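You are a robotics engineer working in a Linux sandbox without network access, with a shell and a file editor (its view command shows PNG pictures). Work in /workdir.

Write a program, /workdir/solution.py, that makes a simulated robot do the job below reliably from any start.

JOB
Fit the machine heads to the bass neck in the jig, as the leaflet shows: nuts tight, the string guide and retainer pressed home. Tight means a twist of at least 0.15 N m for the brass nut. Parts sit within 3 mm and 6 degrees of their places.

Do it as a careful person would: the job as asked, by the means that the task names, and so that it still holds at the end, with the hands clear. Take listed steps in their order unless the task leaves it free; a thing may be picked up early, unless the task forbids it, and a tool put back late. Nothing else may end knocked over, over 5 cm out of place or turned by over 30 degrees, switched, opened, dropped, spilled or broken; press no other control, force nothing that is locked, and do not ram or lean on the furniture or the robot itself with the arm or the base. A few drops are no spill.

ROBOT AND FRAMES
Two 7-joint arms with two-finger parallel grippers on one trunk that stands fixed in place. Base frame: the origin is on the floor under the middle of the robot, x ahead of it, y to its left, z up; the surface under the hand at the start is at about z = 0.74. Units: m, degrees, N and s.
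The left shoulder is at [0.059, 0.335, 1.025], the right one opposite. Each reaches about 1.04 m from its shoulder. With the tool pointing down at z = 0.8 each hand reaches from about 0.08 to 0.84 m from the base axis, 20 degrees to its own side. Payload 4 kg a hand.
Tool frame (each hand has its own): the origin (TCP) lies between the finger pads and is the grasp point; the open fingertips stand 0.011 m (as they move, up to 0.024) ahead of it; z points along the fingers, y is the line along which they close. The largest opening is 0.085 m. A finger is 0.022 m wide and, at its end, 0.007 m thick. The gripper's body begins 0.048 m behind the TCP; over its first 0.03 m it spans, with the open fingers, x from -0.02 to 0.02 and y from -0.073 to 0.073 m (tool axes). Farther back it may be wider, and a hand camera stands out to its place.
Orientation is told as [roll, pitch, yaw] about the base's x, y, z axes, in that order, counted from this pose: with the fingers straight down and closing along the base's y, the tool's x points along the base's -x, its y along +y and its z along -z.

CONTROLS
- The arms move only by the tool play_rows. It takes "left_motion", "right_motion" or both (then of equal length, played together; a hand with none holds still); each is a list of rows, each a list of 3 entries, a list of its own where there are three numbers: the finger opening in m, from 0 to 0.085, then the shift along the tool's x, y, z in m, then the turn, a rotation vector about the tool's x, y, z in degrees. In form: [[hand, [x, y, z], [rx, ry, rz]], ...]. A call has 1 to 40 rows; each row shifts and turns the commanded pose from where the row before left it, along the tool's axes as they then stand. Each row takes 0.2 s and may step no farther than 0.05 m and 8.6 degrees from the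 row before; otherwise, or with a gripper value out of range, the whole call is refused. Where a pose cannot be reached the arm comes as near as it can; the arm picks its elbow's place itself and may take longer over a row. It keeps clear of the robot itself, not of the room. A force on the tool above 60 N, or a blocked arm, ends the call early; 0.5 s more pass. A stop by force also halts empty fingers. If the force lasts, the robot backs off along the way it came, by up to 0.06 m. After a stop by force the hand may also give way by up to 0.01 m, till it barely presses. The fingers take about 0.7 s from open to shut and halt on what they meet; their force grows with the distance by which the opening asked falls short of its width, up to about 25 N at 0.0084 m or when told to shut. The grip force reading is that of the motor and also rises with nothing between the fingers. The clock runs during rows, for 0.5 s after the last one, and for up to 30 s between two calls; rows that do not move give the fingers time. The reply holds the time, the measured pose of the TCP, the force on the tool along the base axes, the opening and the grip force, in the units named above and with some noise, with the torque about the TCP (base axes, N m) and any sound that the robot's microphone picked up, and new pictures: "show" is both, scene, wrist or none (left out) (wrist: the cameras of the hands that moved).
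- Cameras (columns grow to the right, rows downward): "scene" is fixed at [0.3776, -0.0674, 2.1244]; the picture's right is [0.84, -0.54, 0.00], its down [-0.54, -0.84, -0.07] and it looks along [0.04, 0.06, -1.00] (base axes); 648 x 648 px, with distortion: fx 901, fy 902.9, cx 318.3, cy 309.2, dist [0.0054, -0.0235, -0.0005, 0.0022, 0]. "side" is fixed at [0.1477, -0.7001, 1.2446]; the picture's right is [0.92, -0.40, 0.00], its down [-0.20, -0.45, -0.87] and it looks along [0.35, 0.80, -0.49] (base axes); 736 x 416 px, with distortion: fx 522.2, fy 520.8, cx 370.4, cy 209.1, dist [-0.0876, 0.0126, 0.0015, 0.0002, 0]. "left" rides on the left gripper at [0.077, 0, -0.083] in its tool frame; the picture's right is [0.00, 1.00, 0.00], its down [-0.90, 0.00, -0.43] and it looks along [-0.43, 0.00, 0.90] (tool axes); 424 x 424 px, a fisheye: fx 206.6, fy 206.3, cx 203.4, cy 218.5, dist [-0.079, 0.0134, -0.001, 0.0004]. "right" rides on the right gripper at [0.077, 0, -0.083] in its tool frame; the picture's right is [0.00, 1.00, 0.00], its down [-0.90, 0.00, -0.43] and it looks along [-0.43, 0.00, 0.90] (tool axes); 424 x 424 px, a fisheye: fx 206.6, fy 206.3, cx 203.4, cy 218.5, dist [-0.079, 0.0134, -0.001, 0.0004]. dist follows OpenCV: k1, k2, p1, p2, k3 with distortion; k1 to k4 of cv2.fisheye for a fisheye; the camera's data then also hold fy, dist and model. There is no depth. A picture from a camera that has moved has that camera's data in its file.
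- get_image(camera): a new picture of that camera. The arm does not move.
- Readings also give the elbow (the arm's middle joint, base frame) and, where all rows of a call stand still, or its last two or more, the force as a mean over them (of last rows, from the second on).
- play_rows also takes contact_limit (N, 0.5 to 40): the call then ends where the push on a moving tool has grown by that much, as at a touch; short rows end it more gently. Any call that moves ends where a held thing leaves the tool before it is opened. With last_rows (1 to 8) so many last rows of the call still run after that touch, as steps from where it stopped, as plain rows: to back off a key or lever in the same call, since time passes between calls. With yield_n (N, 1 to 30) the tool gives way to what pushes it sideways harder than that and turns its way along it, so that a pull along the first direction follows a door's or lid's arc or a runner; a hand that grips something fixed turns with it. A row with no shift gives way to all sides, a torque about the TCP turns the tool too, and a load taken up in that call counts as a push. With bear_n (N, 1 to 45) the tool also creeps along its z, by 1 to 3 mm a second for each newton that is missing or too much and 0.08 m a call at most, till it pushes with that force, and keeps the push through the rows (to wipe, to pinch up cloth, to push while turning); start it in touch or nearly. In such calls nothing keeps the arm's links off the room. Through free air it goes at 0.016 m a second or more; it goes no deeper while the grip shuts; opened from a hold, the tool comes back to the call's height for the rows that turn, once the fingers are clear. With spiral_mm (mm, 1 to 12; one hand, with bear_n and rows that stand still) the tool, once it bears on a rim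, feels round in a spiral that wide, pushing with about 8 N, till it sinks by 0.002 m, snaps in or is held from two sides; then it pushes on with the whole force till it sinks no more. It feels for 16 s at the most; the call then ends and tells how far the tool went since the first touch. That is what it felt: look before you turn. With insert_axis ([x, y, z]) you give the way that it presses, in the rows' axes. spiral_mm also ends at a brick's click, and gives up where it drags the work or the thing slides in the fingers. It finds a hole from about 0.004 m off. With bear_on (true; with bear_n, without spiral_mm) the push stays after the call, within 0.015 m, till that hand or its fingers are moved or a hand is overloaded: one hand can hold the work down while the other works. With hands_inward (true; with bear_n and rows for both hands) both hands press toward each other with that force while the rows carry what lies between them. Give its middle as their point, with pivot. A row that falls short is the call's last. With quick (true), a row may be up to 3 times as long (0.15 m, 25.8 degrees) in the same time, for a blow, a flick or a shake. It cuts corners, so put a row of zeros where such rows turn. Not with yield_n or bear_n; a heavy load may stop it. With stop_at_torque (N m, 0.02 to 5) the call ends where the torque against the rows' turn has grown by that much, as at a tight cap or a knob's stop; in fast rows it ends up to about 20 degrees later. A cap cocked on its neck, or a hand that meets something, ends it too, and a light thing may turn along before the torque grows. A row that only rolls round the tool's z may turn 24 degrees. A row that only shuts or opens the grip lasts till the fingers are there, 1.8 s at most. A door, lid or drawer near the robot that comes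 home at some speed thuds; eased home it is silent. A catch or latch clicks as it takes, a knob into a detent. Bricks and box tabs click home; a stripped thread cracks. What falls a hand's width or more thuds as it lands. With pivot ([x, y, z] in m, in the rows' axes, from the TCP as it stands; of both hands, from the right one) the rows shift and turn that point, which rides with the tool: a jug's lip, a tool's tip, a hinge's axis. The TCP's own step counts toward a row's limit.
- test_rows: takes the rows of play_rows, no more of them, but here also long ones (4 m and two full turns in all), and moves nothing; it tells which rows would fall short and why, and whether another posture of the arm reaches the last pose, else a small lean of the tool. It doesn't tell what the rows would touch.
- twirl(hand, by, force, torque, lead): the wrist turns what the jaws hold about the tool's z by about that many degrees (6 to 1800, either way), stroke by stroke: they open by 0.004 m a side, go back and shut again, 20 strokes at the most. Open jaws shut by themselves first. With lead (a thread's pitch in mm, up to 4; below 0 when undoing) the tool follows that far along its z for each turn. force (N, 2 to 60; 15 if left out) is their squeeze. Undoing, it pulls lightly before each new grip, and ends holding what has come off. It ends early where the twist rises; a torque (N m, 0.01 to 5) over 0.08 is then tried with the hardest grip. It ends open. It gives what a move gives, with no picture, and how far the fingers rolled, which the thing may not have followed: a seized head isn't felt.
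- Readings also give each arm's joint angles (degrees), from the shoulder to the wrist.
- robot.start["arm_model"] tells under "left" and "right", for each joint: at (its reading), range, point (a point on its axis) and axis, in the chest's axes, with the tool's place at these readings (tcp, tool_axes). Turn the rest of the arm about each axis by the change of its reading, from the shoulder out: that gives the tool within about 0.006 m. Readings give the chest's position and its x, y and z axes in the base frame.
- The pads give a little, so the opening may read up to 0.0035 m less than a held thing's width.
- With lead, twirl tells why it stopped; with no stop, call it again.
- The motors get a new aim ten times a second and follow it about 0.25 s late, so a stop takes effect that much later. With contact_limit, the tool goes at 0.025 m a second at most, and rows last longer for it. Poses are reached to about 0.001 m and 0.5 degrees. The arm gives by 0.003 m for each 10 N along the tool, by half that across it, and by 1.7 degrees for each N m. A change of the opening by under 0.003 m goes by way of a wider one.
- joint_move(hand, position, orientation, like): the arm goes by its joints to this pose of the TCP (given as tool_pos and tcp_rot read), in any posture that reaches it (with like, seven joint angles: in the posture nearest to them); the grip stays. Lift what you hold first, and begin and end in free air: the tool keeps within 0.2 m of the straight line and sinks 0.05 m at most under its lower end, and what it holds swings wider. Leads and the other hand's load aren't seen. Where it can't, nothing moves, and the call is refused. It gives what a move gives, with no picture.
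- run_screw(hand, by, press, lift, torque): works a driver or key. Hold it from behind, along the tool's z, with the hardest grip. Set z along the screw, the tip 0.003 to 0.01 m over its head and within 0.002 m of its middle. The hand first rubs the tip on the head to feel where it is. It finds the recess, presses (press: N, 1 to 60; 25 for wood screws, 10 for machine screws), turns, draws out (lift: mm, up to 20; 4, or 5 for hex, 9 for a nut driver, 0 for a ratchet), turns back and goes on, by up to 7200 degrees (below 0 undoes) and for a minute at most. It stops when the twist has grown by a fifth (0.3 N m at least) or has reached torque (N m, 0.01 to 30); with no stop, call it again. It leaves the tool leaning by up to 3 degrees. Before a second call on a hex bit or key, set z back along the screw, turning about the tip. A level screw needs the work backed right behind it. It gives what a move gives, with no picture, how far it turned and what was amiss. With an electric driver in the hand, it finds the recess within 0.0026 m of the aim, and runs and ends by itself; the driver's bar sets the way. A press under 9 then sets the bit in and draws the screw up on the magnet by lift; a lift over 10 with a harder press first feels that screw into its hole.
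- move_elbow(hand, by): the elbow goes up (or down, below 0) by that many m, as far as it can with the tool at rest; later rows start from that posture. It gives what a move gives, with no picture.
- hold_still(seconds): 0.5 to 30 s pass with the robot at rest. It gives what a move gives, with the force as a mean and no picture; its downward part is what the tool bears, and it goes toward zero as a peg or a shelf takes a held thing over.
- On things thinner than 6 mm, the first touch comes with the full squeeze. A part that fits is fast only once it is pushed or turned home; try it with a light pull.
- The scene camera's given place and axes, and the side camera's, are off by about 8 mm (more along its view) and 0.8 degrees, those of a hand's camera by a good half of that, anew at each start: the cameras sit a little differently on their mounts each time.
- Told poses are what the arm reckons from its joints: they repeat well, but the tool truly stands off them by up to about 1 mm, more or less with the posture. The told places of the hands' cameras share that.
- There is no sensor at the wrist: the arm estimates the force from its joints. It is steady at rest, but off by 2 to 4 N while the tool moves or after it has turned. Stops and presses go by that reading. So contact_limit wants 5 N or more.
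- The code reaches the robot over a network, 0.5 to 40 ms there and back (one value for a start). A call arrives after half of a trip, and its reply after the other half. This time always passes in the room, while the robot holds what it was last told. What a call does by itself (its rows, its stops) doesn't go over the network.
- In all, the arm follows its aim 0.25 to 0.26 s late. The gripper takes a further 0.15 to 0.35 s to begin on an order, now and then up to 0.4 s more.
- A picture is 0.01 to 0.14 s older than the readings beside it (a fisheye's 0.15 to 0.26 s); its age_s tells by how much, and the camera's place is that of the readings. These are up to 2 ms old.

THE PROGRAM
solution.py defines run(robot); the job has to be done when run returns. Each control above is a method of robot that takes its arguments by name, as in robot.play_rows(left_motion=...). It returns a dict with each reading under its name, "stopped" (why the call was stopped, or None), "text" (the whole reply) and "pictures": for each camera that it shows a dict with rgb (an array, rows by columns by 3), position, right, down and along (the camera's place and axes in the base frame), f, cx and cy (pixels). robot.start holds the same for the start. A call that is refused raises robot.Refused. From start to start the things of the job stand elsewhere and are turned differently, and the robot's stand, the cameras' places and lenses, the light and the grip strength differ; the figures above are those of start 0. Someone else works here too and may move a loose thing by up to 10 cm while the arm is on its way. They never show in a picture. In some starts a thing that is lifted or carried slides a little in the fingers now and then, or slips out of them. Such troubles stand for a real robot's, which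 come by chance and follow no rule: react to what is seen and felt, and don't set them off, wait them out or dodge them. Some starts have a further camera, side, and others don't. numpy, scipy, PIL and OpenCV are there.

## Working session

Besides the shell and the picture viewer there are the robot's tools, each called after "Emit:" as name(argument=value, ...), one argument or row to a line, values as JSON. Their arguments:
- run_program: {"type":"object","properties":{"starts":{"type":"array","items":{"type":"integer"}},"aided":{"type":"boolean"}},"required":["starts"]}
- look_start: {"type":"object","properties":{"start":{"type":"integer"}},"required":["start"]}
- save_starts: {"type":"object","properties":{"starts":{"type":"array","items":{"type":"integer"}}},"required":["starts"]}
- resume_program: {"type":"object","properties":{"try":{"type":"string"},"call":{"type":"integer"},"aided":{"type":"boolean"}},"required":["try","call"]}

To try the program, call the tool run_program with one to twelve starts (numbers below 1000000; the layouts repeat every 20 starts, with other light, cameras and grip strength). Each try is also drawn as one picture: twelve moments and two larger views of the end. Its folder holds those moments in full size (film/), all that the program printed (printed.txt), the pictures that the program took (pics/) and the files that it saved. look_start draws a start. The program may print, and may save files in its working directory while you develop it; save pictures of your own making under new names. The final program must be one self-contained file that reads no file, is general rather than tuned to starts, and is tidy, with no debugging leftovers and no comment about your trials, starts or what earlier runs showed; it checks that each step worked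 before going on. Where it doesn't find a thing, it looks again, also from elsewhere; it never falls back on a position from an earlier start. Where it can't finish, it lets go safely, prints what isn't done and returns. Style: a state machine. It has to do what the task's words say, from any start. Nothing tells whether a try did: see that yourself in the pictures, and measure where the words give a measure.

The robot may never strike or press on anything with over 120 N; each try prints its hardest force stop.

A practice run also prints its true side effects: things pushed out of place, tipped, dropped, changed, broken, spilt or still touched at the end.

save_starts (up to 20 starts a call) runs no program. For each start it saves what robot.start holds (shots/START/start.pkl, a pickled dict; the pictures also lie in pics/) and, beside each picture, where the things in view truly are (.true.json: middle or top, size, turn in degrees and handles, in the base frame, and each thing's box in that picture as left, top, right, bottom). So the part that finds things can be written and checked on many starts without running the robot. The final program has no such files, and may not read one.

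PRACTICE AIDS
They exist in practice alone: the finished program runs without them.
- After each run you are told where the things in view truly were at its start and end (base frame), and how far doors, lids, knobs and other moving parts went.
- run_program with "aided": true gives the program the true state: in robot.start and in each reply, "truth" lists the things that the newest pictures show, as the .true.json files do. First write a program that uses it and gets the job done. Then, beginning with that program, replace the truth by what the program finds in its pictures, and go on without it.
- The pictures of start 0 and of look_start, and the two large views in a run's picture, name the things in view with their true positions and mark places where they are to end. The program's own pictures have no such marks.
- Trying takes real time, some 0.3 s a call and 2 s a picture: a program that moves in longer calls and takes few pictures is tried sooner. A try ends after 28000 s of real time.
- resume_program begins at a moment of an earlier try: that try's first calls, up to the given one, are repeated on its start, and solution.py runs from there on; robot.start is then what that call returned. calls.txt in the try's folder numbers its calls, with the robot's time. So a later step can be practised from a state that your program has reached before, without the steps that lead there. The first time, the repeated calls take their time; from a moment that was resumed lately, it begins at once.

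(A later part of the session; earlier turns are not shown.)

View /workdir/v/a.png

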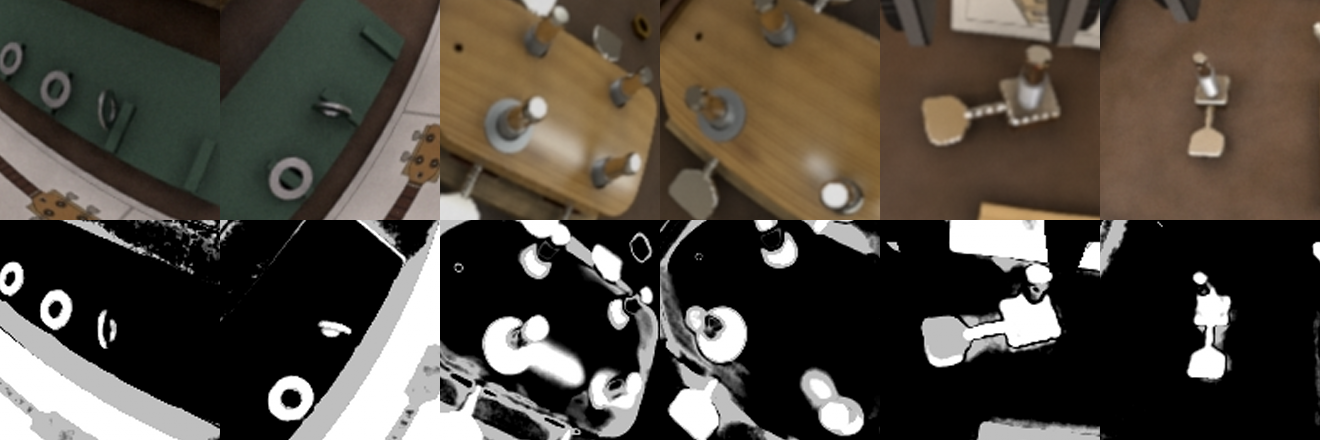

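```bash
cd /workdir && ls && wc -l src/*.py && cat src/10_base.py src/15_shape.py src/20_view.py
```

```text
__pycache__
ba.py
ba0.py
ba1.py
build.sh
c1.py
c2.py
cam0.py
cl.sh
core.py
dev.py
ed.py
ex
j1.py
j2.py
j3.py
j4.py
lg.sh
m1.py
mont.py
off.py
pics
runs
sh.py
shots
smoke.py
solution.py
src
src_old
start0
t1.py
t2.py
t3.py
t4.py
t5.py
t6.py
t7.py
t8.py
tr.py
two.sh
v
xlib.py
z1.py
z2.py
z3.py
   95 src/10_base.py
   86 src/15_shape.py
  139 src/20_view.py
  115 src/25_kinds.py
   69 src/30_fit.py
  159 src/35_find.py
  136 src/40_bench.py
  206 src/50_arm.py
  241 src/60_plan.py
  500 src/70_job.py
 1746 total
"""Fit the machine heads to the bass neck in the jig.

The job runs as a state machine (class Assembly, at the end) in the order of the
leaflet: machine heads, neck, washers, nuts, string guide, string retainer.

Lengths are in mm and angles in degrees. The bench frame is the base frame with
z = 0 on the bench top. A hand's frame is its tool frame turned so that z points
up the wrist and x away from the camera. Poses are 4 x 4 matrices.
"""
from dataclasses import dataclass, field
from enum import Enum, auto
from functools import cached_property, lru_cache
from itertools import product

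import cv2
import numpy as np
from scipy import ndimage
from scipy.spatial import cKDTree
from scipy.spatial.transform import Rotation

BENCH_ORIGIN = np.array([0.0, 0.0, 740.0])


class Setback(Exception):
    """A step did not work and has to be begun again."""


# ---------------------------------------------------------------- geometry

def pose(x=0.0, y=0.0, z=0.0, yaw=0.0, pitch=0.0, roll=0.0):
    return frame(Rotation.from_euler("xyz", [roll, pitch, yaw], degrees=True).as_matrix(), (x, y, z))


def frame(axes, origin):
    matrix = np.eye(4)
    matrix[:3, :3] = axes
    matrix[:3, 3] = origin
    return matrix


def inverse(matrix):
    return frame(matrix[:3, :3].T, -matrix[:3, :3].T @ matrix[:3, 3])


def apply(matrix, points):
    return np.asarray(points, float) @ matrix[:3, :3].T + matrix[:3, 3]


def turn(vector):
    """The rotation matrix of a rotation vector in degrees."""
    return cv2.Rodrigues(np.radians(np.asarray(vector, float)))[0]


def turn_vector(axes):
    return Rotation.from_matrix(axes).as_rotvec(degrees=True)


def nudged(matrix, change):
    """The pose shifted by change[:3] and turned in place by change[3:], in the outer frame."""
    return frame(turn(change[3:]) @ matrix[:3, :3], matrix[:3, 3] + change[:3])


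def change_between(start, end):
    return np.r_[end[:3, 3] - start[:3, 3], turn_vector(end[:3, :3] @ start[:3, :3].T)]


def raised(matrix, height):
    return frame(matrix[:3, :3], matrix[:3, 3] + (0, 0, height))


def at_height(matrix, z):
    return raised(matrix, z - matrix[2, 3])


def yaw_of(matrix):
    return np.degrees(np.arctan2(matrix[1, 0] - matrix[0, 1], matrix[0, 0] + matrix[1, 1]))


def tilt_of(matrix):
    return np.degrees(np.arccos(np.clip(matrix[2, 2], -1, 1)))


def apart(one, other):
    """The level distance between two poses."""
    return np.linalg.norm(one[:2, 3] - other[:2, 3])


def wrap(angle, period=360.0):
    return (angle + period / 2) % period - period / 2


def unit(vectors):
    return vectors / (np.linalg.norm(vectors, axis=-1, keepdims=True) + 1e-12)


# ---------------------------------------------------------------- shapes

class Solid:
    """A convex prism: an anticlockwise outline drawn out from z[0] to z[1], in the frame `place`."""

    def __init__(self, outline, z, place=np.eye(4)):
        self.outline, self.z, self.place = np.asarray(outline, float), z, place
        along = unit(np.roll(self.outline, -1, 0) - self.outline)
        self.rims = apply(place, [np.c_[self.outline, np.full(len(along), level)] for level in z])
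        self.sides = np.c_[along[:, 1], -along[:, 0], np.zeros(len(along))] @ place[:3, :3].T
        self.ends = np.outer((-1, 1), place[:3, 2])
        self.normals = np.unique(np.r_[self.sides, self.ends, [(0, 0, 1)]], axis=0)
        self.levels = (self.rims @ self.normals.T).max((0, 1))

    def moved(self, matrix):
        return Solid(self.outline, self.z, matrix @ self.place)

    def edges(self, outward=1):
        """Each edge as its two ends and the normals of its two faces, as long as the faces are wide."""
        sides = outward * self.sides
        lengths = np.linalg.norm(np.roll(self.outline, -1, 0) - self.outline, axis=1)
        for i in range(len(sides)):
            yield self.rims[0, i], self.rims[1, i], sides[i - 1] * lengths[i - 1], sides[i] * lengths[i]
            for rim, end in zip(self.rims, self.ends):
                yield rim[i - 1], rim[i], sides[i - 1] * np.ptp(self.z), end * np.ptp(rim @ sides[i - 1])


def block(x, y, z):
    return Solid([(x[0], y[0]), (x[1], y[0]), (x[1], y[1]), (x[0], y[1])], z)


def rod(diameter, z, x=0.0, y=0.0, sides=20):
    angles = (np.arange(sides) + 0.5) * 2 * np.pi / sides
    radius = diameter / 2 / np.cos(np.pi / sides)
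    return Solid(np.c_[x + radius * np.cos(angles), y + radius * np.sin(angles)], z)


class Shape:
    """Solids with holes through them, and points all along their edges."""

    def __init__(self, solids, holes=(), spacing=1.5):
        self.solids, self.holes = list(solids), list(holes)
        self.normals = np.concatenate([solid.normals for solid in self.solids])
        self.levels = np.concatenate([solid.levels for solid in self.solids])
        self.first_faces = np.cumsum([0] + [len(solid.levels) for solid in self.solids[:-1]])
        samples = []
        for solid in self.solids + self.holes:
            for start, end, *faces in solid.edges(-1 if solid in self.holes else 1):
                count = max(1, round(np.linalg.norm(end - start) / spacing))
                sample = np.tile([start, unit(end - start), *faces], (count, 1, 1))
                sample[:, 0] += np.outer((np.arange(count) + 0.5) / count, end - start)
                samples.append(sample)
        samples = np.concatenate(samples)
        self.points, self.tangents, self.faces = samples[:, 0], samples[:, 1], samples[:, 2:]
        self.sharp = unit(self.faces).prod(1).sum(1) < 0.6
        self.low, self.high = self.points.min(0), self.points.max(0)
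        self.middle, self.radius = (self.low + self.high) / 2, np.linalg.norm(self.high - self.low) / 2

    def distance(self, points):
        """How far points lie outside, at the least; below 0 inside."""
        distance = np.maximum(self.low - points, points - self.high).max(1)
        near = distance < 25
        heights = points[near] @ self.normals.T - self.levels
        distance[near] = np.maximum.reduceat(heights, self.first_faces, 1).min(1)
        return distance

    def entry(self, starts, ends):
        """At what share of its length each line from a start to an end enters the shape; infinite if never."""
        outside = starts @ self.normals.T - self.levels + 0.2
        slope = (ends - starts) @ self.normals.T + 1e-9
        shares = -outside / slope
        enter = np.maximum.reduceat(np.where(slope < 0, shares, 0), self.first_faces, 1)
        leave = np.minimum.reduceat(np.where(slope > 0, shares, np.inf), self.first_faces, 1)
        return np.where(enter < leave, enter, np.inf).min(1)

    def edges_seen_from(self, eye):
        """The edge points in sight: their indices, which of them lie on the outline, and the angle in
        radians that the narrower face beside each takes up."""
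        rays = eye - self.points
        facing = (self.faces * rays[:, None]).sum(2) / (rays ** 2).sum(1, keepdims=True)
        least, most = facing.min(1), facing.max(1)
        index = np.flatnonzero((most > 0) & ((least <= 0) | self.sharp))
        index = index[self.entry(eye[None], self.points[index]) > 1]
        return index, least[index] <= 0, np.where(self.sharp, np.where(least > 0, least, most), 1)[index]


# ---------------------------------------------------------------- the gripper's shape

WIDE_OPEN = 85.0
CAMERA_IN_HAND = np.array([-77.0, 0.0, 83.0])


def tip_depth(opening):
    """How far the fingertips stand below the hand's origin; they swing on links of 57 mm."""
    return np.sqrt(57.15 ** 2 - (opening / 2 - 5.5) ** 2) - 32.95


def finger_solids(opening):
    inner, tip = opening / 2, -tip_depth(opening)
    one = [block((-11, 11), (inner, inner + 7.5), (tip, tip + 18)),
           block((-11, 11), (inner, inner + 14), (tip + 18, tip + 38)),
           block((-19.5, 19.5), (inner + 1, inner + 14), (tip + 38, tip + 60)),
           block((-14, 14), (inner + 14, inner + 32), (tip + 43, 60))]
    return one + [solid.moved(pose(yaw=180)) for solid in one]


PALM = [block((-20, 20), (-66, 66), (48, 90)), block((-38, 38), (-42, 42), (62, 140))]
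WRIST = [block((-102, -55), (-18, 18), (72, 125)), block((-100, 47), (-47, 47), (140, 230))]


@lru_cache(maxsize=None)
def gripper_shape(opening):
    return Shape(finger_solids(opening) + PALM + WRIST, spacing=3)


# ---------------------------------------------------------------- pictures

# Brightness, redness and yellowness: log ratios to the bench's own colour in the same picture.
MATERIALS = {
    "bench": ((-0.7, 0.35), (-0.08, 0.08), (-0.14, 0.14)),
    "wood": ((0.4, 9), (-0.22, 0.16), (0.14, 0.52)),
    "green": ((-0.6, 0.7), (-9, -0.38), (-0.2, 0.2)),
    "brass": ((-1.3, 9), (-0.28, 0.3), (0.52, 9)),
    "steel": ((-0.1, 9), (-0.32, -0.07), (-0.3, 0.21)),
    "mirror": ((-9, 9), (-0.36, 0.14), (-0.4, 0.42)),
    "white": ((0.6, 9), (-0.32, -0.1), (-0.2, 0.2)),
    "black": ((-9, 0.35), (-0.38, -0.05), (-9, -0.12)),
}
COLOUR_BLUR = np.array([0.25, 0.07, 0.1], np.float32)
BENCH_COLOUR = ((3.6, 4.8), (0.12, 0.36), (0.9, 1.27))


def told_camera_pose(picture):
    u, _, vt = np.linalg.svd(np.stack([picture["right"], picture["down"], picture["along"]], 1))
    return frame(u @ vt, np.asarray(picture["position"]) * 1000 - BENCH_ORIGIN)


def sample(image, pixels, interpolation=cv2.INTER_LINEAR):
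    pixels = np.asarray(pixels, np.float32)
    if not pixels.size:
        return np.zeros(pixels.shape[:-1] + image.shape[2:])
    grid = pixels.reshape(-1, *pixels.shape[-2:])
    values = cv2.remap(np.asarray(image, np.float32), grid, None, interpolation, borderMode=cv2.BORDER_CONSTANT)
    return values.reshape(pixels.shape[:-1] + image.shape[2:])


def paint(mask, pixels, value):
    """Fill the convex hull of some pixels."""
    corners = np.round(np.clip(pixels.reshape(-1, 2), -2000, 2000) * 16).astype(np.int32)
    return cv2.fillConvexPoly(mask, cv2.convexHull(corners), value, shift=4)


def tones_of(rgb):
    red, green, blue = np.moveaxis(np.log(cv2.GaussianBlur(rgb.astype(np.float32), (0, 0), 0.6) + 4), 2, 0)
    return np.stack([green, red - green, 1.2 * green - blue], -1)


class View:
    """A picture from a hand's fisheye camera, with the hand's pose and opening."""

    def __init__(self, picture, hand, mount, opening):
        self.rgb = np.asarray(picture["rgb"], np.uint8)
        self.hand = hand
        self.camera = hand @ mount
        self.opening = opening
        self.focal = np.array([picture["f"], picture.get("fy", picture["f"])])
        self.centre = np.array([picture["cx"], picture["cy"]])
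        self.lens = np.r_[1.0, picture.get("dist", ())][4::-1]
        self.likenesses = {}

    @property
    def eye(self):
        return self.camera[:3, 3]

    def project(self, points):
        local = (np.asarray(points, float) - self.eye) @ self.camera[:3, :3]
        radius = np.hypot(local[..., 0], local[..., 1]) + 1e-9
        angle = np.arctan2(radius, local[..., 2])
        scale = angle * np.polyval(self.lens, np.minimum(angle, 1.4) ** 2) / radius
        return local[..., :2] * scale[..., None] * self.focal + self.centre

    @cached_property
    def open_area(self):
        """1 where the picture shows the room, 0 on the lens's rim and the gripper."""
        rows, columns = np.indices(self.rgb.shape[:2])
        mask = (np.hypot(columns - self.centre[0], rows - self.centre[1]) < 0.98 * self.focal[0]).astype(np.uint8)
        for solid in finger_solids(self.opening) + PALM:
            paint(mask, self.project(apply(self.hand, solid.rims)), 0)
        return cv2.erode(mask, np.ones((3, 3)))

    def leave_out(self, thing):
        """Take no more notice of the pixels that a thing covers."""
        points = apply(thing.place, thing.kind.shape.points)
        ahead = points[unit(points - self.eye) @ self.camera[:3, 2] > 0.3]
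        if len(ahead):
            paint(self.open_area, self.project(ahead), 0)
            self.likenesses.clear()

    def sees(self, points):
        return sample(self.open_area, self.project(points)) > 0.99

    @cached_property
    def bench_tone(self):
        tones = tones_of(self.rgb)[self.open_area > 0][::7]
        low, high = np.transpose(BENCH_COLOUR)
        brown = tones[((tones > low) & (tones < high)).all(1)]
        return np.median(brown, 0) if len(brown) > 100 else (low + high) / 2

    def _within(self, tones, material):
        low, high = np.float32(np.transpose(MATERIALS[material]) + self.bench_tone)
        return np.clip(0.5 + np.minimum(tones - low, high - tones) / COLOUR_BLUR, 0, 1).prod(2)

    def likeness(self, material):
        """For each pixel, from 0 to 1, how much it looks like the material. Steel mirrors the room,
        so whatever dull colour stands out from its surroundings may be steel too."""
        if material not in self.likenesses:
            tones = tones_of(self.rgb)
            likeness = self._within(tones, material)
            if material == "steel":
                standing_out = np.linalg.norm((tones - tones_of(cv2.medianBlur(self.rgb, 55))) / COLOUR_BLUR, axis=2)
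                likeness = np.maximum(likeness, np.clip(standing_out - 1.2, 0, 0.75) * self._within(tones, "mirror"))
            self.likenesses[material] = np.uint8(255 * likeness * self.open_area)
        return self.likenesses[material] / np.float32(255)
```

```bash
cd /workdir && cat src/25_kinds.py src/30_fit.py
```

```text
# ---------------------------------------------------------------- the things of the job

@dataclass(eq=False)
class Kind:
    """A sort of thing. It is found by the material of its first `marked` solids, on a grid of `grain` mm.
    It looks the same after a turn of `period` about its z. `rests` are the ways it lies by itself when
    not upright, as pitch and roll, and `leans` further ways it may lie against something."""
    name: str
    shape: Shape
    material: str
    marked: int = 1
    grain: float = 1.0
    period: float = 360.0
    rests: tuple = ()
    leans: tuple = ()
    wobble: float = 0.0

    @property
    def small(self):
        return self.shape.radius < 60

    @cached_property
    def marker(self):
        return Shape(self.shape.solids[:self.marked], spacing=3 * self.grain)

    @cached_property
    def attitudes(self):
        """For each way of lying, upright first, the attitudes all round the vertical."""
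        step = min(20.0, np.degrees(4.5 * self.grain / self.marker.radius))
        turns = [(self.period, (0, 0))] + [(360, tilt) for tilt in self.rests + self.leans]
        return [[pose(0, 0, 0, yaw, *tilt)[:3, :3] for yaw in np.arange(0, period - 0.1, period / np.ceil(period / step))]
                for period, tilt in turns]


POSTS = [(32, 24), (-32, 24), (32, -24), (-32, -24)]
RIBS = [pose(x, -21.5, 17) for x in (-42, 12, 66, 120)]
PLATE_TOP = 12.0
GEARBOX_HEIGHT = 16.0
HEADSTOCK_TOP = 15.0
FRETBOARD_TOP = 25.0
PIN_HOLE_X = 70.0
SLOT_X = 98.4


def neck_section(start, end, z):
    widths = np.interp((start, end), (88, 427), (22.2, 27.6))
    return Solid([(start, -widths[0]), (end, -widths[1]), (end, widths[1]), (start, widths[0])], z)


POCKET_WALL = Solid([(14.45, 12), (18.9, 12), (18.2, 17)], (-14.7, 14.7), pose(roll=90))
JIG = Kind("jig", Shape(
    [block((-67, 78), (-55, 55), (0, PLATE_TOP)), block((78, 300), (-20, 20), (0, PLATE_TOP)),
     block((298, 338), (-32, 32), (0, 28))]
    + [POCKET_WALL.moved(pose(x, y, yaw=yaw)) for x, y in POSTS for yaw in (0, 90, 180, 270)], spacing=3),
    "wood", marked=2, grain=3)
LEAFLET = Kind("leaflet", Shape(
    [block(x, (-210, 210), (-1, 0)).moved(pose(z=1, pitch=-54)) for x in ((0, 40), (0, 327))], spacing=6),
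    "white", grain=5)
BOARD = Kind("washer board", Shape(
    [block((-140, 140), (-40, 40), (0, 10))] + [block((-3, 3), (-17, 17), (-7, 0)).moved(rib) for rib in RIBS],
    spacing=3), "green", grain=3, period=180)
CRADLE = Kind("cradle", Shape([block((12, 342), (-30, 30), (0, 22))], spacing=3), "wood")
NECK = Kind("neck", Shape(
    [Solid([(-72.5, -32.6), (-68.5, -39.5), (-62, -42), (57.6, -42), (88.6, -23), (88.6, 23), (57.6, 42),
            (-49.5, 42), (-57.6, 39.8), (-64.6, 33.3), (-67.8, 24.5)], (0, HEADSTOCK_TOP)),
     neck_section(86, 427, (0, 19)), neck_section(90, 95.3, (5, FRETBOARD_TOP)),
     neck_section(101.5, 427, (5, FRETBOARD_TOP))],
    [rod(14.7, (0, HEADSTOCK_TOP), x, y) for x, y in POSTS] + [rod(4.1, (5, HEADSTOCK_TOP), PIN_HOLE_X)]
    + [rod(6.2, (20, FRETBOARD_TOP), x) for x in (172.9, 223.2, 268, 307.9, 359.8, 403.4)], spacing=3),
    "wood", grain=2, wobble=4)
HEAD = Kind("machine head", Shape(
    [block((-13.5, 13.5), (-13.5, 13.5), (0, 14.3)), rod(13.6, (10, 40.8)),
     Solid([(34.2, -4.3), (40.2, -12.7), (53.9, -14.5), (58, -11.8), (57.8, 9.4), (51.9, 14.2), (40.2, 12.7),
            (34.2, 4.3)], (9.6, 11.8)),
     rod(4, (10, 38), sides=12).moved(pose(z=10.7, pitch=90)), rod(10, (30, 59.2))]),
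    "steel", marked=4, grain=1.5, rests=((0, 101), (0, -101), (-101, 0), (138, 0)), wobble=8)
WASHER = Kind("washer", Shape([rod(25, (0, 2))], [rod(14.2, (0, 2))]), "steel", period=1,
              leans=((25, 0), (50, 0), (75, 0)), wobble=8)
NUT = Kind("nut", Shape([rod(21.2, (0, 8), sides=6)], [rod(13.9, (0, 8))], spacing=1), "brass", period=60,
           rests=((90, 0),), leans=((30, 0), (0, 30), (55, 0), (0, 55)), wobble=10)
GUIDE = Kind("string guide", Shape([block((-2.8, 2.8), (-22.2, 22.2), (0, 10.3))], spacing=1), "white", period=180,
             rests=((90, 0),), wobble=6)
RETAINER = Kind("string retainer", Shape([rod(16.6, (12, 19)), rod(4, (0, 14), sides=12)]), "black", marked=2,
                period=1, rests=((63, 0), (90, 0), (180, 0)), wobble=8)


@dataclass(eq=False)
class Thing:
    kind: Kind
    place: np.ndarray

    @property
    def middle(self):
        return apply(self.place, self.kind.marker.middle)

    def distance(self, points):
        return self.kind.shape.distance(apply(inverse(self.place), points))

    def gap_to(self, other):
        """How far apart two things look from above."""
        pairs = [[apply(thing.place, thing.kind.shape.points)[:, :2], thing] for thing in (self, other)]
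        if any(thing.tops(spots).any() for (spots, _), (_, thing) in zip(pairs, pairs[::-1])):
            return 0.0
        return cKDTree(pairs[0][0]).query(pairs[1][0])[0].min()

    def hides(self, eye, points):
        own = inverse(self.place)
        return self.kind.shape.entry(apply(own, [eye]), apply(own, points)) < 1

    def tops(self, spots):
        """Its height over spots on the bench; 0 beside it."""
        ends = [apply(inverse(self.place), np.c_[spots, np.full(len(spots), z)]) for z in (300, 0)]
        return np.maximum(300.2 - 300 * self.kind.shape.entry(*ends), 0)


# ---------------------------------------------------------------- fitting shapes to the edges in pictures

@dataclass
class Edges:
    """Edge points of a shape, each with the pixel at which a picture shows it."""
    points: np.ndarray
    pixels: np.ndarray
    across: np.ndarray
    weights: np.ndarray
    sureness: np.ndarray

    def misses(self, view, place):
        return ((view.project(apply(place, self.points)) - self.pixels) * self.across).sum(1)


def find_edges(view, shape, place, reach, others=(), material=None):
    """Look up to `reach` pixels across each edge in sight for a step in colour."""
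    index, on_outline, beside = shape.edges_seen_from(apply(inverse(place), view.eye))
    points = apply(place, shape.points[index])
    keep = view.sees(points)
    for other in others:
        keep &= ~other.hides(view.eye, points)
    index, on_outline, beside, points = index[keep], on_outline[keep], beside[keep], points[keep]
    pixels = view.project(points)
    along = view.project(apply(place, shape.points[index] + 0.1 * shape.tangents[index])) - pixels
    outward = view.project(apply(place, shape.points[index] + 0.1 * shape.faces[index].sum(1))) - pixels
    across = unit(along[:, ::-1] * (1, -1))
    across *= np.where((across * outward).sum(1, keepdims=True) < 0, -1, 1)

    steps = np.arange(-reach - 1.5, reach + 1.6, 0.25)
    line = pixels[:, None] + steps[:, None] * across[:, None]
    slope = ndimage.gaussian_filter1d(sample(view.rgb, line, cv2.INTER_CUBIC), 2.0, axis=1, order=1, mode="nearest")
    strength = 4 * np.linalg.norm(slope, axis=2)
    before, here, after = strength[:, :-2], strength[:, 1:-1], strength[:, 2:]
    merit = here / (here + 25) * (here >= before) * (here >= after) * (sample(view.open_area, line)[:, 1:-1] > 0.99)
    if material:
        fall = -ndimage.gaussian_filter1d(sample(view.likeness(material), line), 3.0, axis=1, order=1, mode="nearest")
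        merit *= np.where(on_outline[:, None], np.clip(0.3 + 12 * fall[:, 1:-1], 0.1, 1.2), 0.7)
    best = np.arange(len(index)), (merit * np.maximum(1 - (steps[1:-1] / (reach + 0.5)) ** 2, 0)).argmax(1)
    shift = steps[1:-1][best[1]] + 0.125 * ((before - after) / np.minimum(before - 2 * here + after, -1e-3))[best]
    weights = merit[best] * (np.abs(shift) <= reach) * np.minimum(np.linalg.norm(along, axis=1) * 10, 1)
    sureness = np.interp(beside * view.focal[0], (0.2, 0.8, 2.2, 3.5), (0.5, 0.1, 0.1, 1))
    return Edges(shape.points[index], pixels + np.clip(shift, -reach, reach)[:, None] * across, across,
                 weights * sureness, sureness)


def fit_edges(shape, views, places, spread, reaches, others=(), material=None):
    """Find the change that lays a shape on its edges. `places` turns a change into the shape's pose for
    each view; `spread` is how large a change is expected. Gives the change and how well the edges match."""
    spread = np.asarray(spread, float)
    change = np.zeros(len(spread))
    for reach in reaches:
        found = [find_edges(view, shape, place, reach, others, material)
                 for view, place in zip(views, places(change * spread))]
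        weights = np.concatenate([edges.weights for edges in found] + [[]])
        if len(weights) < 6:
            return change * spread, 0.0
        trials = [np.concatenate([edges.misses(*pair) for edges, *pair in zip(found, views, places(trial * spread))])
                  for trial in change + 0.02 * np.eye(len(spread) + 1, len(spread), -1)]
        slopes = np.transpose(trials[1:] - trials[0]) / 0.02
        at_zero = trials[0] - slopes @ change
        for tolerance in (1.0, 0.5, 0.3, 0.2, 0.2):
            trust = weights / (1 + ((at_zero + slopes @ change) / (tolerance * reach)) ** 2)
            change = -np.linalg.solve((slopes.T * trust) @ slopes + np.eye(len(spread)), (slopes.T * trust) @ at_zero)
    sureness = np.concatenate([edges.sureness for edges in found])
    matched = np.minimum(weights / 0.2, sureness) * np.exp(-((at_zero + slopes @ change) / 0.8) ** 2)
    return change * spread, float(matched.sum() / sureness.sum())
```

```bash
cd /workdir && cat src/35_find.py src/40_bench.py
```

```text
# ---------------------------------------------------------------- finding things

@dataclass
class Sighting:
    place: np.ndarray
    contrast: float = 0.0
    match: float = 0.0
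    belief: float = 1.0

    @property
    def score(self):
        return self.contrast * self.match * self.belief


def level_grid(centre, radius, grain):
    """A level square of points about a centre; x grows with the column, y with the row."""
    ticks = np.arange(-round(radius / grain), round(radius / grain) + 1) * grain
    return np.stack(np.meshgrid(ticks, ticks, [0.0]), -1)[:, :, 0] + centre


def cast(eye, points, z):
    """Where the lines from the eye through the points meet the level z."""
    return eye[:2] + (points[..., :2] - eye[:2]) * (z - eye[2]) / np.minimum(points[..., 2:] - eye[2], -10)


def stencil(kind, place, eye, centre, radius):
    """Weights over a level grid that take the mean around a thing from the mean inside it."""
    cells = round(radius / kind.grain)

    def outline(points):
        pixels = (cast(eye, apply(place, points), centre[2]) - centre[:2]) / kind.grain + cells
        return paint(np.zeros((2 * cells + 1,) * 2, np.float32), pixels, 1)

    inside = np.max([outline(solid.rims) for solid in kind.marker.solids], 0)
    for hole in kind.shape.holes:
        inside *= 1 - outline(hole.rims[0]) * outline(hole.rims[1])
    around = cv2.dilate(inside, cv2.getStructuringElement(cv2.MORPH_ELLIPSE, (9, 9))) - inside
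    return inside / max(inside.sum(), 1) - around / max(around.sum(), 1)


def stencil_radius(kind, view, centre):
    return 4 * kind.grain + kind.marker.radius / max(0.6, unit(view.eye - centre)[2])


def match_silhouettes(kind, views, centre, radius, floors):
    """The likeliest poses within a radius of the centre, resting at one of the floor heights."""
    spots = level_grid((*centre[:2], 0), radius, kind.grain)
    spots = np.stack([spots + (0, 0, floor) for floor in floors])
    sizes = [stencil_radius(kind, view, centre) for view in views]
    patches = [sample(view.likeness(kind.material), view.project(level_grid(centre, radius + size + 25, kind.grain)))
               for view, size in zip(views, sizes)]
    seen = np.maximum(sum(view.sees(spots) for view in views), min(1.5, len(views)))

    def best_with(attitude):
        place = frame(attitude, centre - attitude @ kind.marker.middle)
        middles = spots + (0, 0, centre[2] - apply(place, kind.shape.points)[:, 2].min())
        total = 0
        for view, size, patch in zip(views, sizes, patches):
            contrast = cv2.matchTemplate(patch, stencil(kind, place, view.eye, centre, size), cv2.TM_CCORR)
            total += sample(contrast, (cast(view.eye, middles, centre[2]) - centre[:2]) / kind.grain + len(contrast) // 2)
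        best = np.unravel_index((total / seen).argmax(), total.shape)
        return Sighting(frame(attitude, place[:3, 3] + middles[best] - centre), (total / seen)[best])

    guesses = []
    for attitudes in kind.attitudes:
        first, *rest = sorted(map(best_with, attitudes), key=lambda guess: -guess.contrast)
        guesses += [first] + [guess for guess in rest if np.linalg.norm(change_between(first.place, guess.place)) > 60][:1]
    least = max(guess.contrast for guess in guesses) - 0.15
    return [guess.place @ pose(yaw=yaw) for guess in guesses if guess.contrast >= least
            for yaw in ((0,) if kind.small else (0, -2, 2, -4, 4))]


def contrast_of(kind, place, views):
    """How much more of its material the pictures show inside a thing's outline than around it."""
    centre = apply(place, kind.marker.middle)
    contrasts = []
    for view in views:
        if view.sees([centre])[0]:
            size = stencil_radius(kind, view, centre)
            patch = sample(view.likeness(kind.material), view.project(level_grid(centre, size, kind.grain)))
            contrasts.append((patch * stencil(kind, place, view.eye, centre, size)).sum())
    return float(np.mean(contrasts or 0))


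def refine(kind, place, views, spread, reach=3.0, others=(), about=None):
    """Fit a pose to the edges. `spread` is the doubt about it along and about the axes of the frame
    `about`; by default those are the bench's axes through the thing's middle."""
    if about is None:
        about = pose(*apply(place, kind.marker.middle))

    def changed(change):
        return about @ nudged(np.eye(4), change) @ inverse(about) @ place

    reaches = np.geomspace(reach, 1.5, 2 + round(np.log2(reach)))
    change, match = fit_edges(kind.shape, views, lambda c: [changed(c)] * len(views), np.maximum(spread, 1e-3),
                              reaches, others, kind.material if kind.small else None)
    return Sighting(changed(change), contrast_of(kind, changed(change), views), match)


def fit_mount(views, jig_place, mount):
    """Fit the jig's place and the camera's mount on the hand together. Gives both and how well the edges match."""
    def changed(change):
        return nudged(jig_place, np.r_[change[:2], 0, 0, 0, change[2]]), nudged(mount, change[3:])

    def places(further):
        place, new_mount = changed(total + further)
        return [view.camera @ inverse(view.hand @ new_mount) @ place for view in views]

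    total = np.zeros(9)
    for shape, reaches in ((JIG.marker, (20, 14, 10, 6, 4, 3, 2)), (JIG.shape, (4, 3, 2, 1.5))):
        change, match = fit_edges(shape, views, places, (15, 15, 3, 4, 4, 7, 0.5, 0.5, 0.5), reaches)
        total += change
    return *changed(total), match


def gap_below(kind, place, others):
    """How far a thing would float over what is under it; below 0 if it would be sunk into something."""
    points = apply(place, kind.shape.points)
    return min([points[:, 2].min()] + [other.distance(points).min() for other in others if other.kind is not HEAD])


def laid_flat(kind, place, floors):
    """The nearest pose in which the thing rests by itself on one of the floors, if there is one near."""
    ups = [place[:3, :3] @ pose(0, 0, 0, 0, *tilt)[2, :3] for tilt in ((0, 0),) + kind.rests]
    up = max(ups, key=lambda way: way[2])
    angle = np.degrees(np.arccos(min(up[2], 1)))
    attitude = turn(angle * unit(np.cross(up, (0, 0, 1)))) @ place[:3, :3]
    flat = frame(attitude, apply(place, kind.marker.middle) - attitude @ kind.marker.middle)
    gap = min(np.subtract(floors, apply(flat, kind.shape.points)[:, 2].min()), key=abs)
    return raised(flat, gap) if angle < 20 and abs(gap) < 7 else None


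def best_fit(kind, views, guesses, floors, others=()):
    """The best sighting that any of the guessed poses leads to."""
    sightings = []
    shift, spin = 2 * kind.grain, np.degrees(3 * kind.grain / kind.marker.radius)
    for guess in guesses:
        spread = (shift, shift, shift * bool(kind.wobble), kind.wobble, kind.wobble, spin)
        sightings.append(refine(kind, guess, views, spread, 2 + 2 * kind.grain, others))
        flat = laid_flat(kind, sightings[-1].place, floors)
        if flat is not None:
            sightings[-1].belief = 0.85
            sightings.append(refine(kind, flat, views, (shift, shift, 0.1, 0, 0, spin), 1 + 2 * kind.grain, others))
    for sighting in sightings if kind.small else ():
        sighting.belief *= np.interp(abs(gap_below(kind, sighting.place, others)), (1.5, 4), (1, 0.7))
    return max(sightings, key=lambda sighting: sighting.score)


def plan_view(views, material, grid):
    """How much each point of a grid looks like a material, going mostly by the nearest pictures."""
    total = weight = 1e-9
    for view in views:
        pixels = view.project(grid)
        nearness = (200 / np.linalg.norm((grid - view.eye) * (1.5, 1.5, 1), axis=-1)) ** 6
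        total = total + nearness * sample(view.likeness(material), pixels)
        weight = weight + nearness * sample(view.open_area, pixels)
    return np.float32(total / (weight + 1e-4))


# ---------------------------------------------------------------- what lies where

PLAN_GRAIN = 3.0
PLAN = level_grid((540, -30, 0), 600, PLAN_GRAIN)[:, 70:-70]
LEAST_SCORE = 0.14
NECK_FLOORS = (0, 22, 45)


def nearest_views(views, point, count):
    seeing = [view for view in views if view.sees(level_grid(point, 12, 12)).all()]
    return sorted(seeing, key=lambda view: np.linalg.norm((view.eye - point) * (1.5, 1.5, 1)))[:count]


class Bench:
    """The things found so far, and a plan of where the bench top shows."""

    def __init__(self):
        self.things = []
        self.bare = np.zeros(PLAN.shape[:2], bool)
        self.top = np.ones(PLAN.shape[:2], np.uint8)
        self.clutter = np.zeros(PLAN.shape[:2], np.uint8)

    def all(self, kind):
        return [thing for thing in self.things if thing.kind is kind]

    def one(self, kind):
        return next(iter(self.all(kind)), None)

    def near(self, point, radius, without=None):
        return [thing for thing in self.things if thing is not without and thing.distance(np.array([point]))[0] < radius]

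    def tops(self, spots, things):
        return np.max([thing.tops(spots) for thing in things] + [np.zeros(len(spots))], 0)

    def floors(self, centre, radius, without=None):
        """The heights at which a part can rest near a place."""
        spots = level_grid(centre, radius, radius / 8)[..., :2].reshape(-1, 2)
        large = [thing for thing in self.near(centre, radius + 60, without) if not thing.kind.small]
        tops = np.sort(self.tops(spots, large))
        levels = np.split(tops, np.flatnonzero(np.diff(tops) > 0.7) + 1)
        return sorted({0.0, *(float(np.median(level)) for level in levels if len(level) > 4 and level[0] < 60)})

    def chart(self, views):
        """Note where the bench top shows, and how high unknown things on it are taken to be."""
        self.bare |= cv2.blur(plan_view(views, "bench", PLAN), (2, 2)) > 0.55
        patches = cv2.morphologyEx(np.uint8(self.bare), cv2.MORPH_OPEN, np.ones((7, 7)))
        labels = cv2.connectedComponents(cv2.dilate(patches, np.ones((5, 5))) | np.uint8(self.bare))[1] * patches
        main = np.argwhere(labels == np.bincount(labels.ravel(), minlength=2)[1:].argmax() + 1)
        if len(main):
            self.top = paint(np.zeros_like(patches), cv2.boxPoints(cv2.minAreaRect(np.float32(main[:, ::-1]))), 1)
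        known = cv2.dilate(self._covered(self.things), np.ones((13, 13)))
        unknown = cv2.erode(self.top, np.ones((7, 7))) & ~self.bare & (1 - known)
        self.clutter = np.maximum(15 * cv2.morphologyEx(unknown, cv2.MORPH_OPEN, np.ones((2, 2))),
                                  70 * cv2.morphologyEx(unknown, cv2.MORPH_OPEN, np.ones((20, 20))))

    def free_spot(self, part, reserved):
        """A spot on the bare bench with room around it, not far from the part and within reach of both arms."""
        others = [thing for thing in self.things if thing is not part]
        free = self.top & (self.clutter == 0) & (1 - self._covered(others + reserved))
        room = PLAN_GRAIN * cv2.distanceTransform(np.uint8(free), cv2.DIST_L2, 5) - part.kind.shape.radius
        way, outlying = (np.linalg.norm(PLAN[..., :2] - point, axis=2) for point in (part.middle[:2], (500, 0)))
        merit = np.minimum(room, 45) - 0.03 * way - 0.15 * np.maximum(outlying - 200, 0)
        return PLAN.reshape(-1, 3)[merit.argmax(), :2]

    def _covered(self, things):
        covered = np.zeros_like(self.top)
        for thing in things:
            for solid in thing.kind.shape.solids:
                paint(covered, self._cells(apply(thing.place, solid.rims)), 1)
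        return covered

    @staticmethod
    def _cells(points):
        return (np.asarray(points)[..., :2] - PLAN[0, 0, :2]) / PLAN_GRAIN

    def read(self, plan, points):
        return sample(plan, self._cells(points), cv2.INTER_NEAREST)

    def find_large(self, kind, views, floors=(0,)):
        """Search the whole bench for a large thing."""
        centre = np.array([500.0, -50.0, max(floors) + kind.marker.middle[2]])
        grid = level_grid(centre, 330 + kind.marker.radius, kind.grain)
        plan = plan_view(views, kind.material, grid)
        for jig in self.all(JIG):
            plan *= jig.tops(grid[..., :2].reshape(-1, 2)).reshape(plan.shape) == 0
        guesses = []
        for attitude in kind.attitudes[0]:
            place = frame(attitude, centre - attitude @ kind.marker.middle)
            weights = stencil(kind, place, centre + (0, 0, 1e4), centre, kind.marker.radius + 4 * kind.grain)
            _, contrast, _, (column, row) = cv2.minMaxLoc(cv2.filter2D(plan, -1, weights))
            guesses.append((contrast, row, column))
        centre = grid[max(guesses)[1:]]
        views = sorted(views, key=lambda view: np.linalg.norm(view.eye - centre))[:4]
        guesses = match_silhouettes(kind, views, centre, 15, floors)
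        half_turn = pose(*2 * kind.marker.middle[:2], yaw=180)
        return best_fit(kind, views, guesses + [guess @ half_turn for guess in guesses], floors)

    def locate(self, kind, views, centre, radius, known=None):
        """The best sighting of a part within a radius of the centre, where it may be known already."""
        if not views:
            return Sighting(pose(*centre))
        floors = self.floors(centre, 20, known)
        guesses = match_silhouettes(kind, views, centre, radius, floors) + ([known.place] if known else [])
        return best_fit(kind, views, guesses, floors, self.near(centre, 60, known))

    def find_small(self, kind, views, wanted):
        """Search the pictures for parts of a kind that are not known yet; gives the best sightings first."""
        grid = PLAN + (0, 0, 10)
        grid[..., 2] = np.maximum(10, self.tops(PLAN[..., :2].reshape(-1, 2), self.all(NECK)).reshape(PLAN.shape[:2]))
        plan = plan_view(views, kind.material, grid)
        size = kind.marker.radius / PLAN_GRAIN
        blobs = cv2.GaussianBlur(plan, (0, 0), 0.4 * size) - cv2.GaussianBlur(plan, (0, 0), 1.2 * size)
        blobs *= (blobs == ndimage.maximum_filter(blobs, int(size) + 2)) & (self.top > 0) & (self.clutter < 50)
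        found, faintest = [], 0.03
        for cell in np.argsort(-blobs, axis=None)[:30]:
            centre = grid.reshape(-1, 3)[cell]
            if blobs.flat[cell] < faintest:
                break
            close = nearest_views(views, centre, 3)
            if close and not self._taken(centre, kind, found):
                sighting = self.locate(kind, close, centre, 0.5 * kind.marker.radius + 5)
                if sighting.score > LEAST_SCORE and not self._taken(apply(sighting.place, kind.marker.middle), kind, found):
                    found.append(sighting)
            if sum(sighting.score > 2 * LEAST_SCORE for sighting in found) >= wanted:
                faintest = max(faintest, 0.85 * blobs.flat[cell])
        return sorted(found, key=lambda sighting: -sighting.score)[:wanted]

    def _taken(self, point, kind, found):
        """Whether a blob belongs to the leaflet or to a part that is known already."""
        alike = {"steel", "white"} if kind.material in ("steel", "white") else {kind.material}
        parts = [thing for thing in self.things if thing.kind.material in alike and thing.kind is not LEAFLET]
        parts += [Thing(kind, sighting.place) for sighting in found]
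        spots = level_grid(point, 5, 5)[..., :2].reshape(-1, 2)
        return self.tops(spots, parts).any() or self.tops(3 * spots - 2 * point[:2], self.all(LEAFLET)).any()
```

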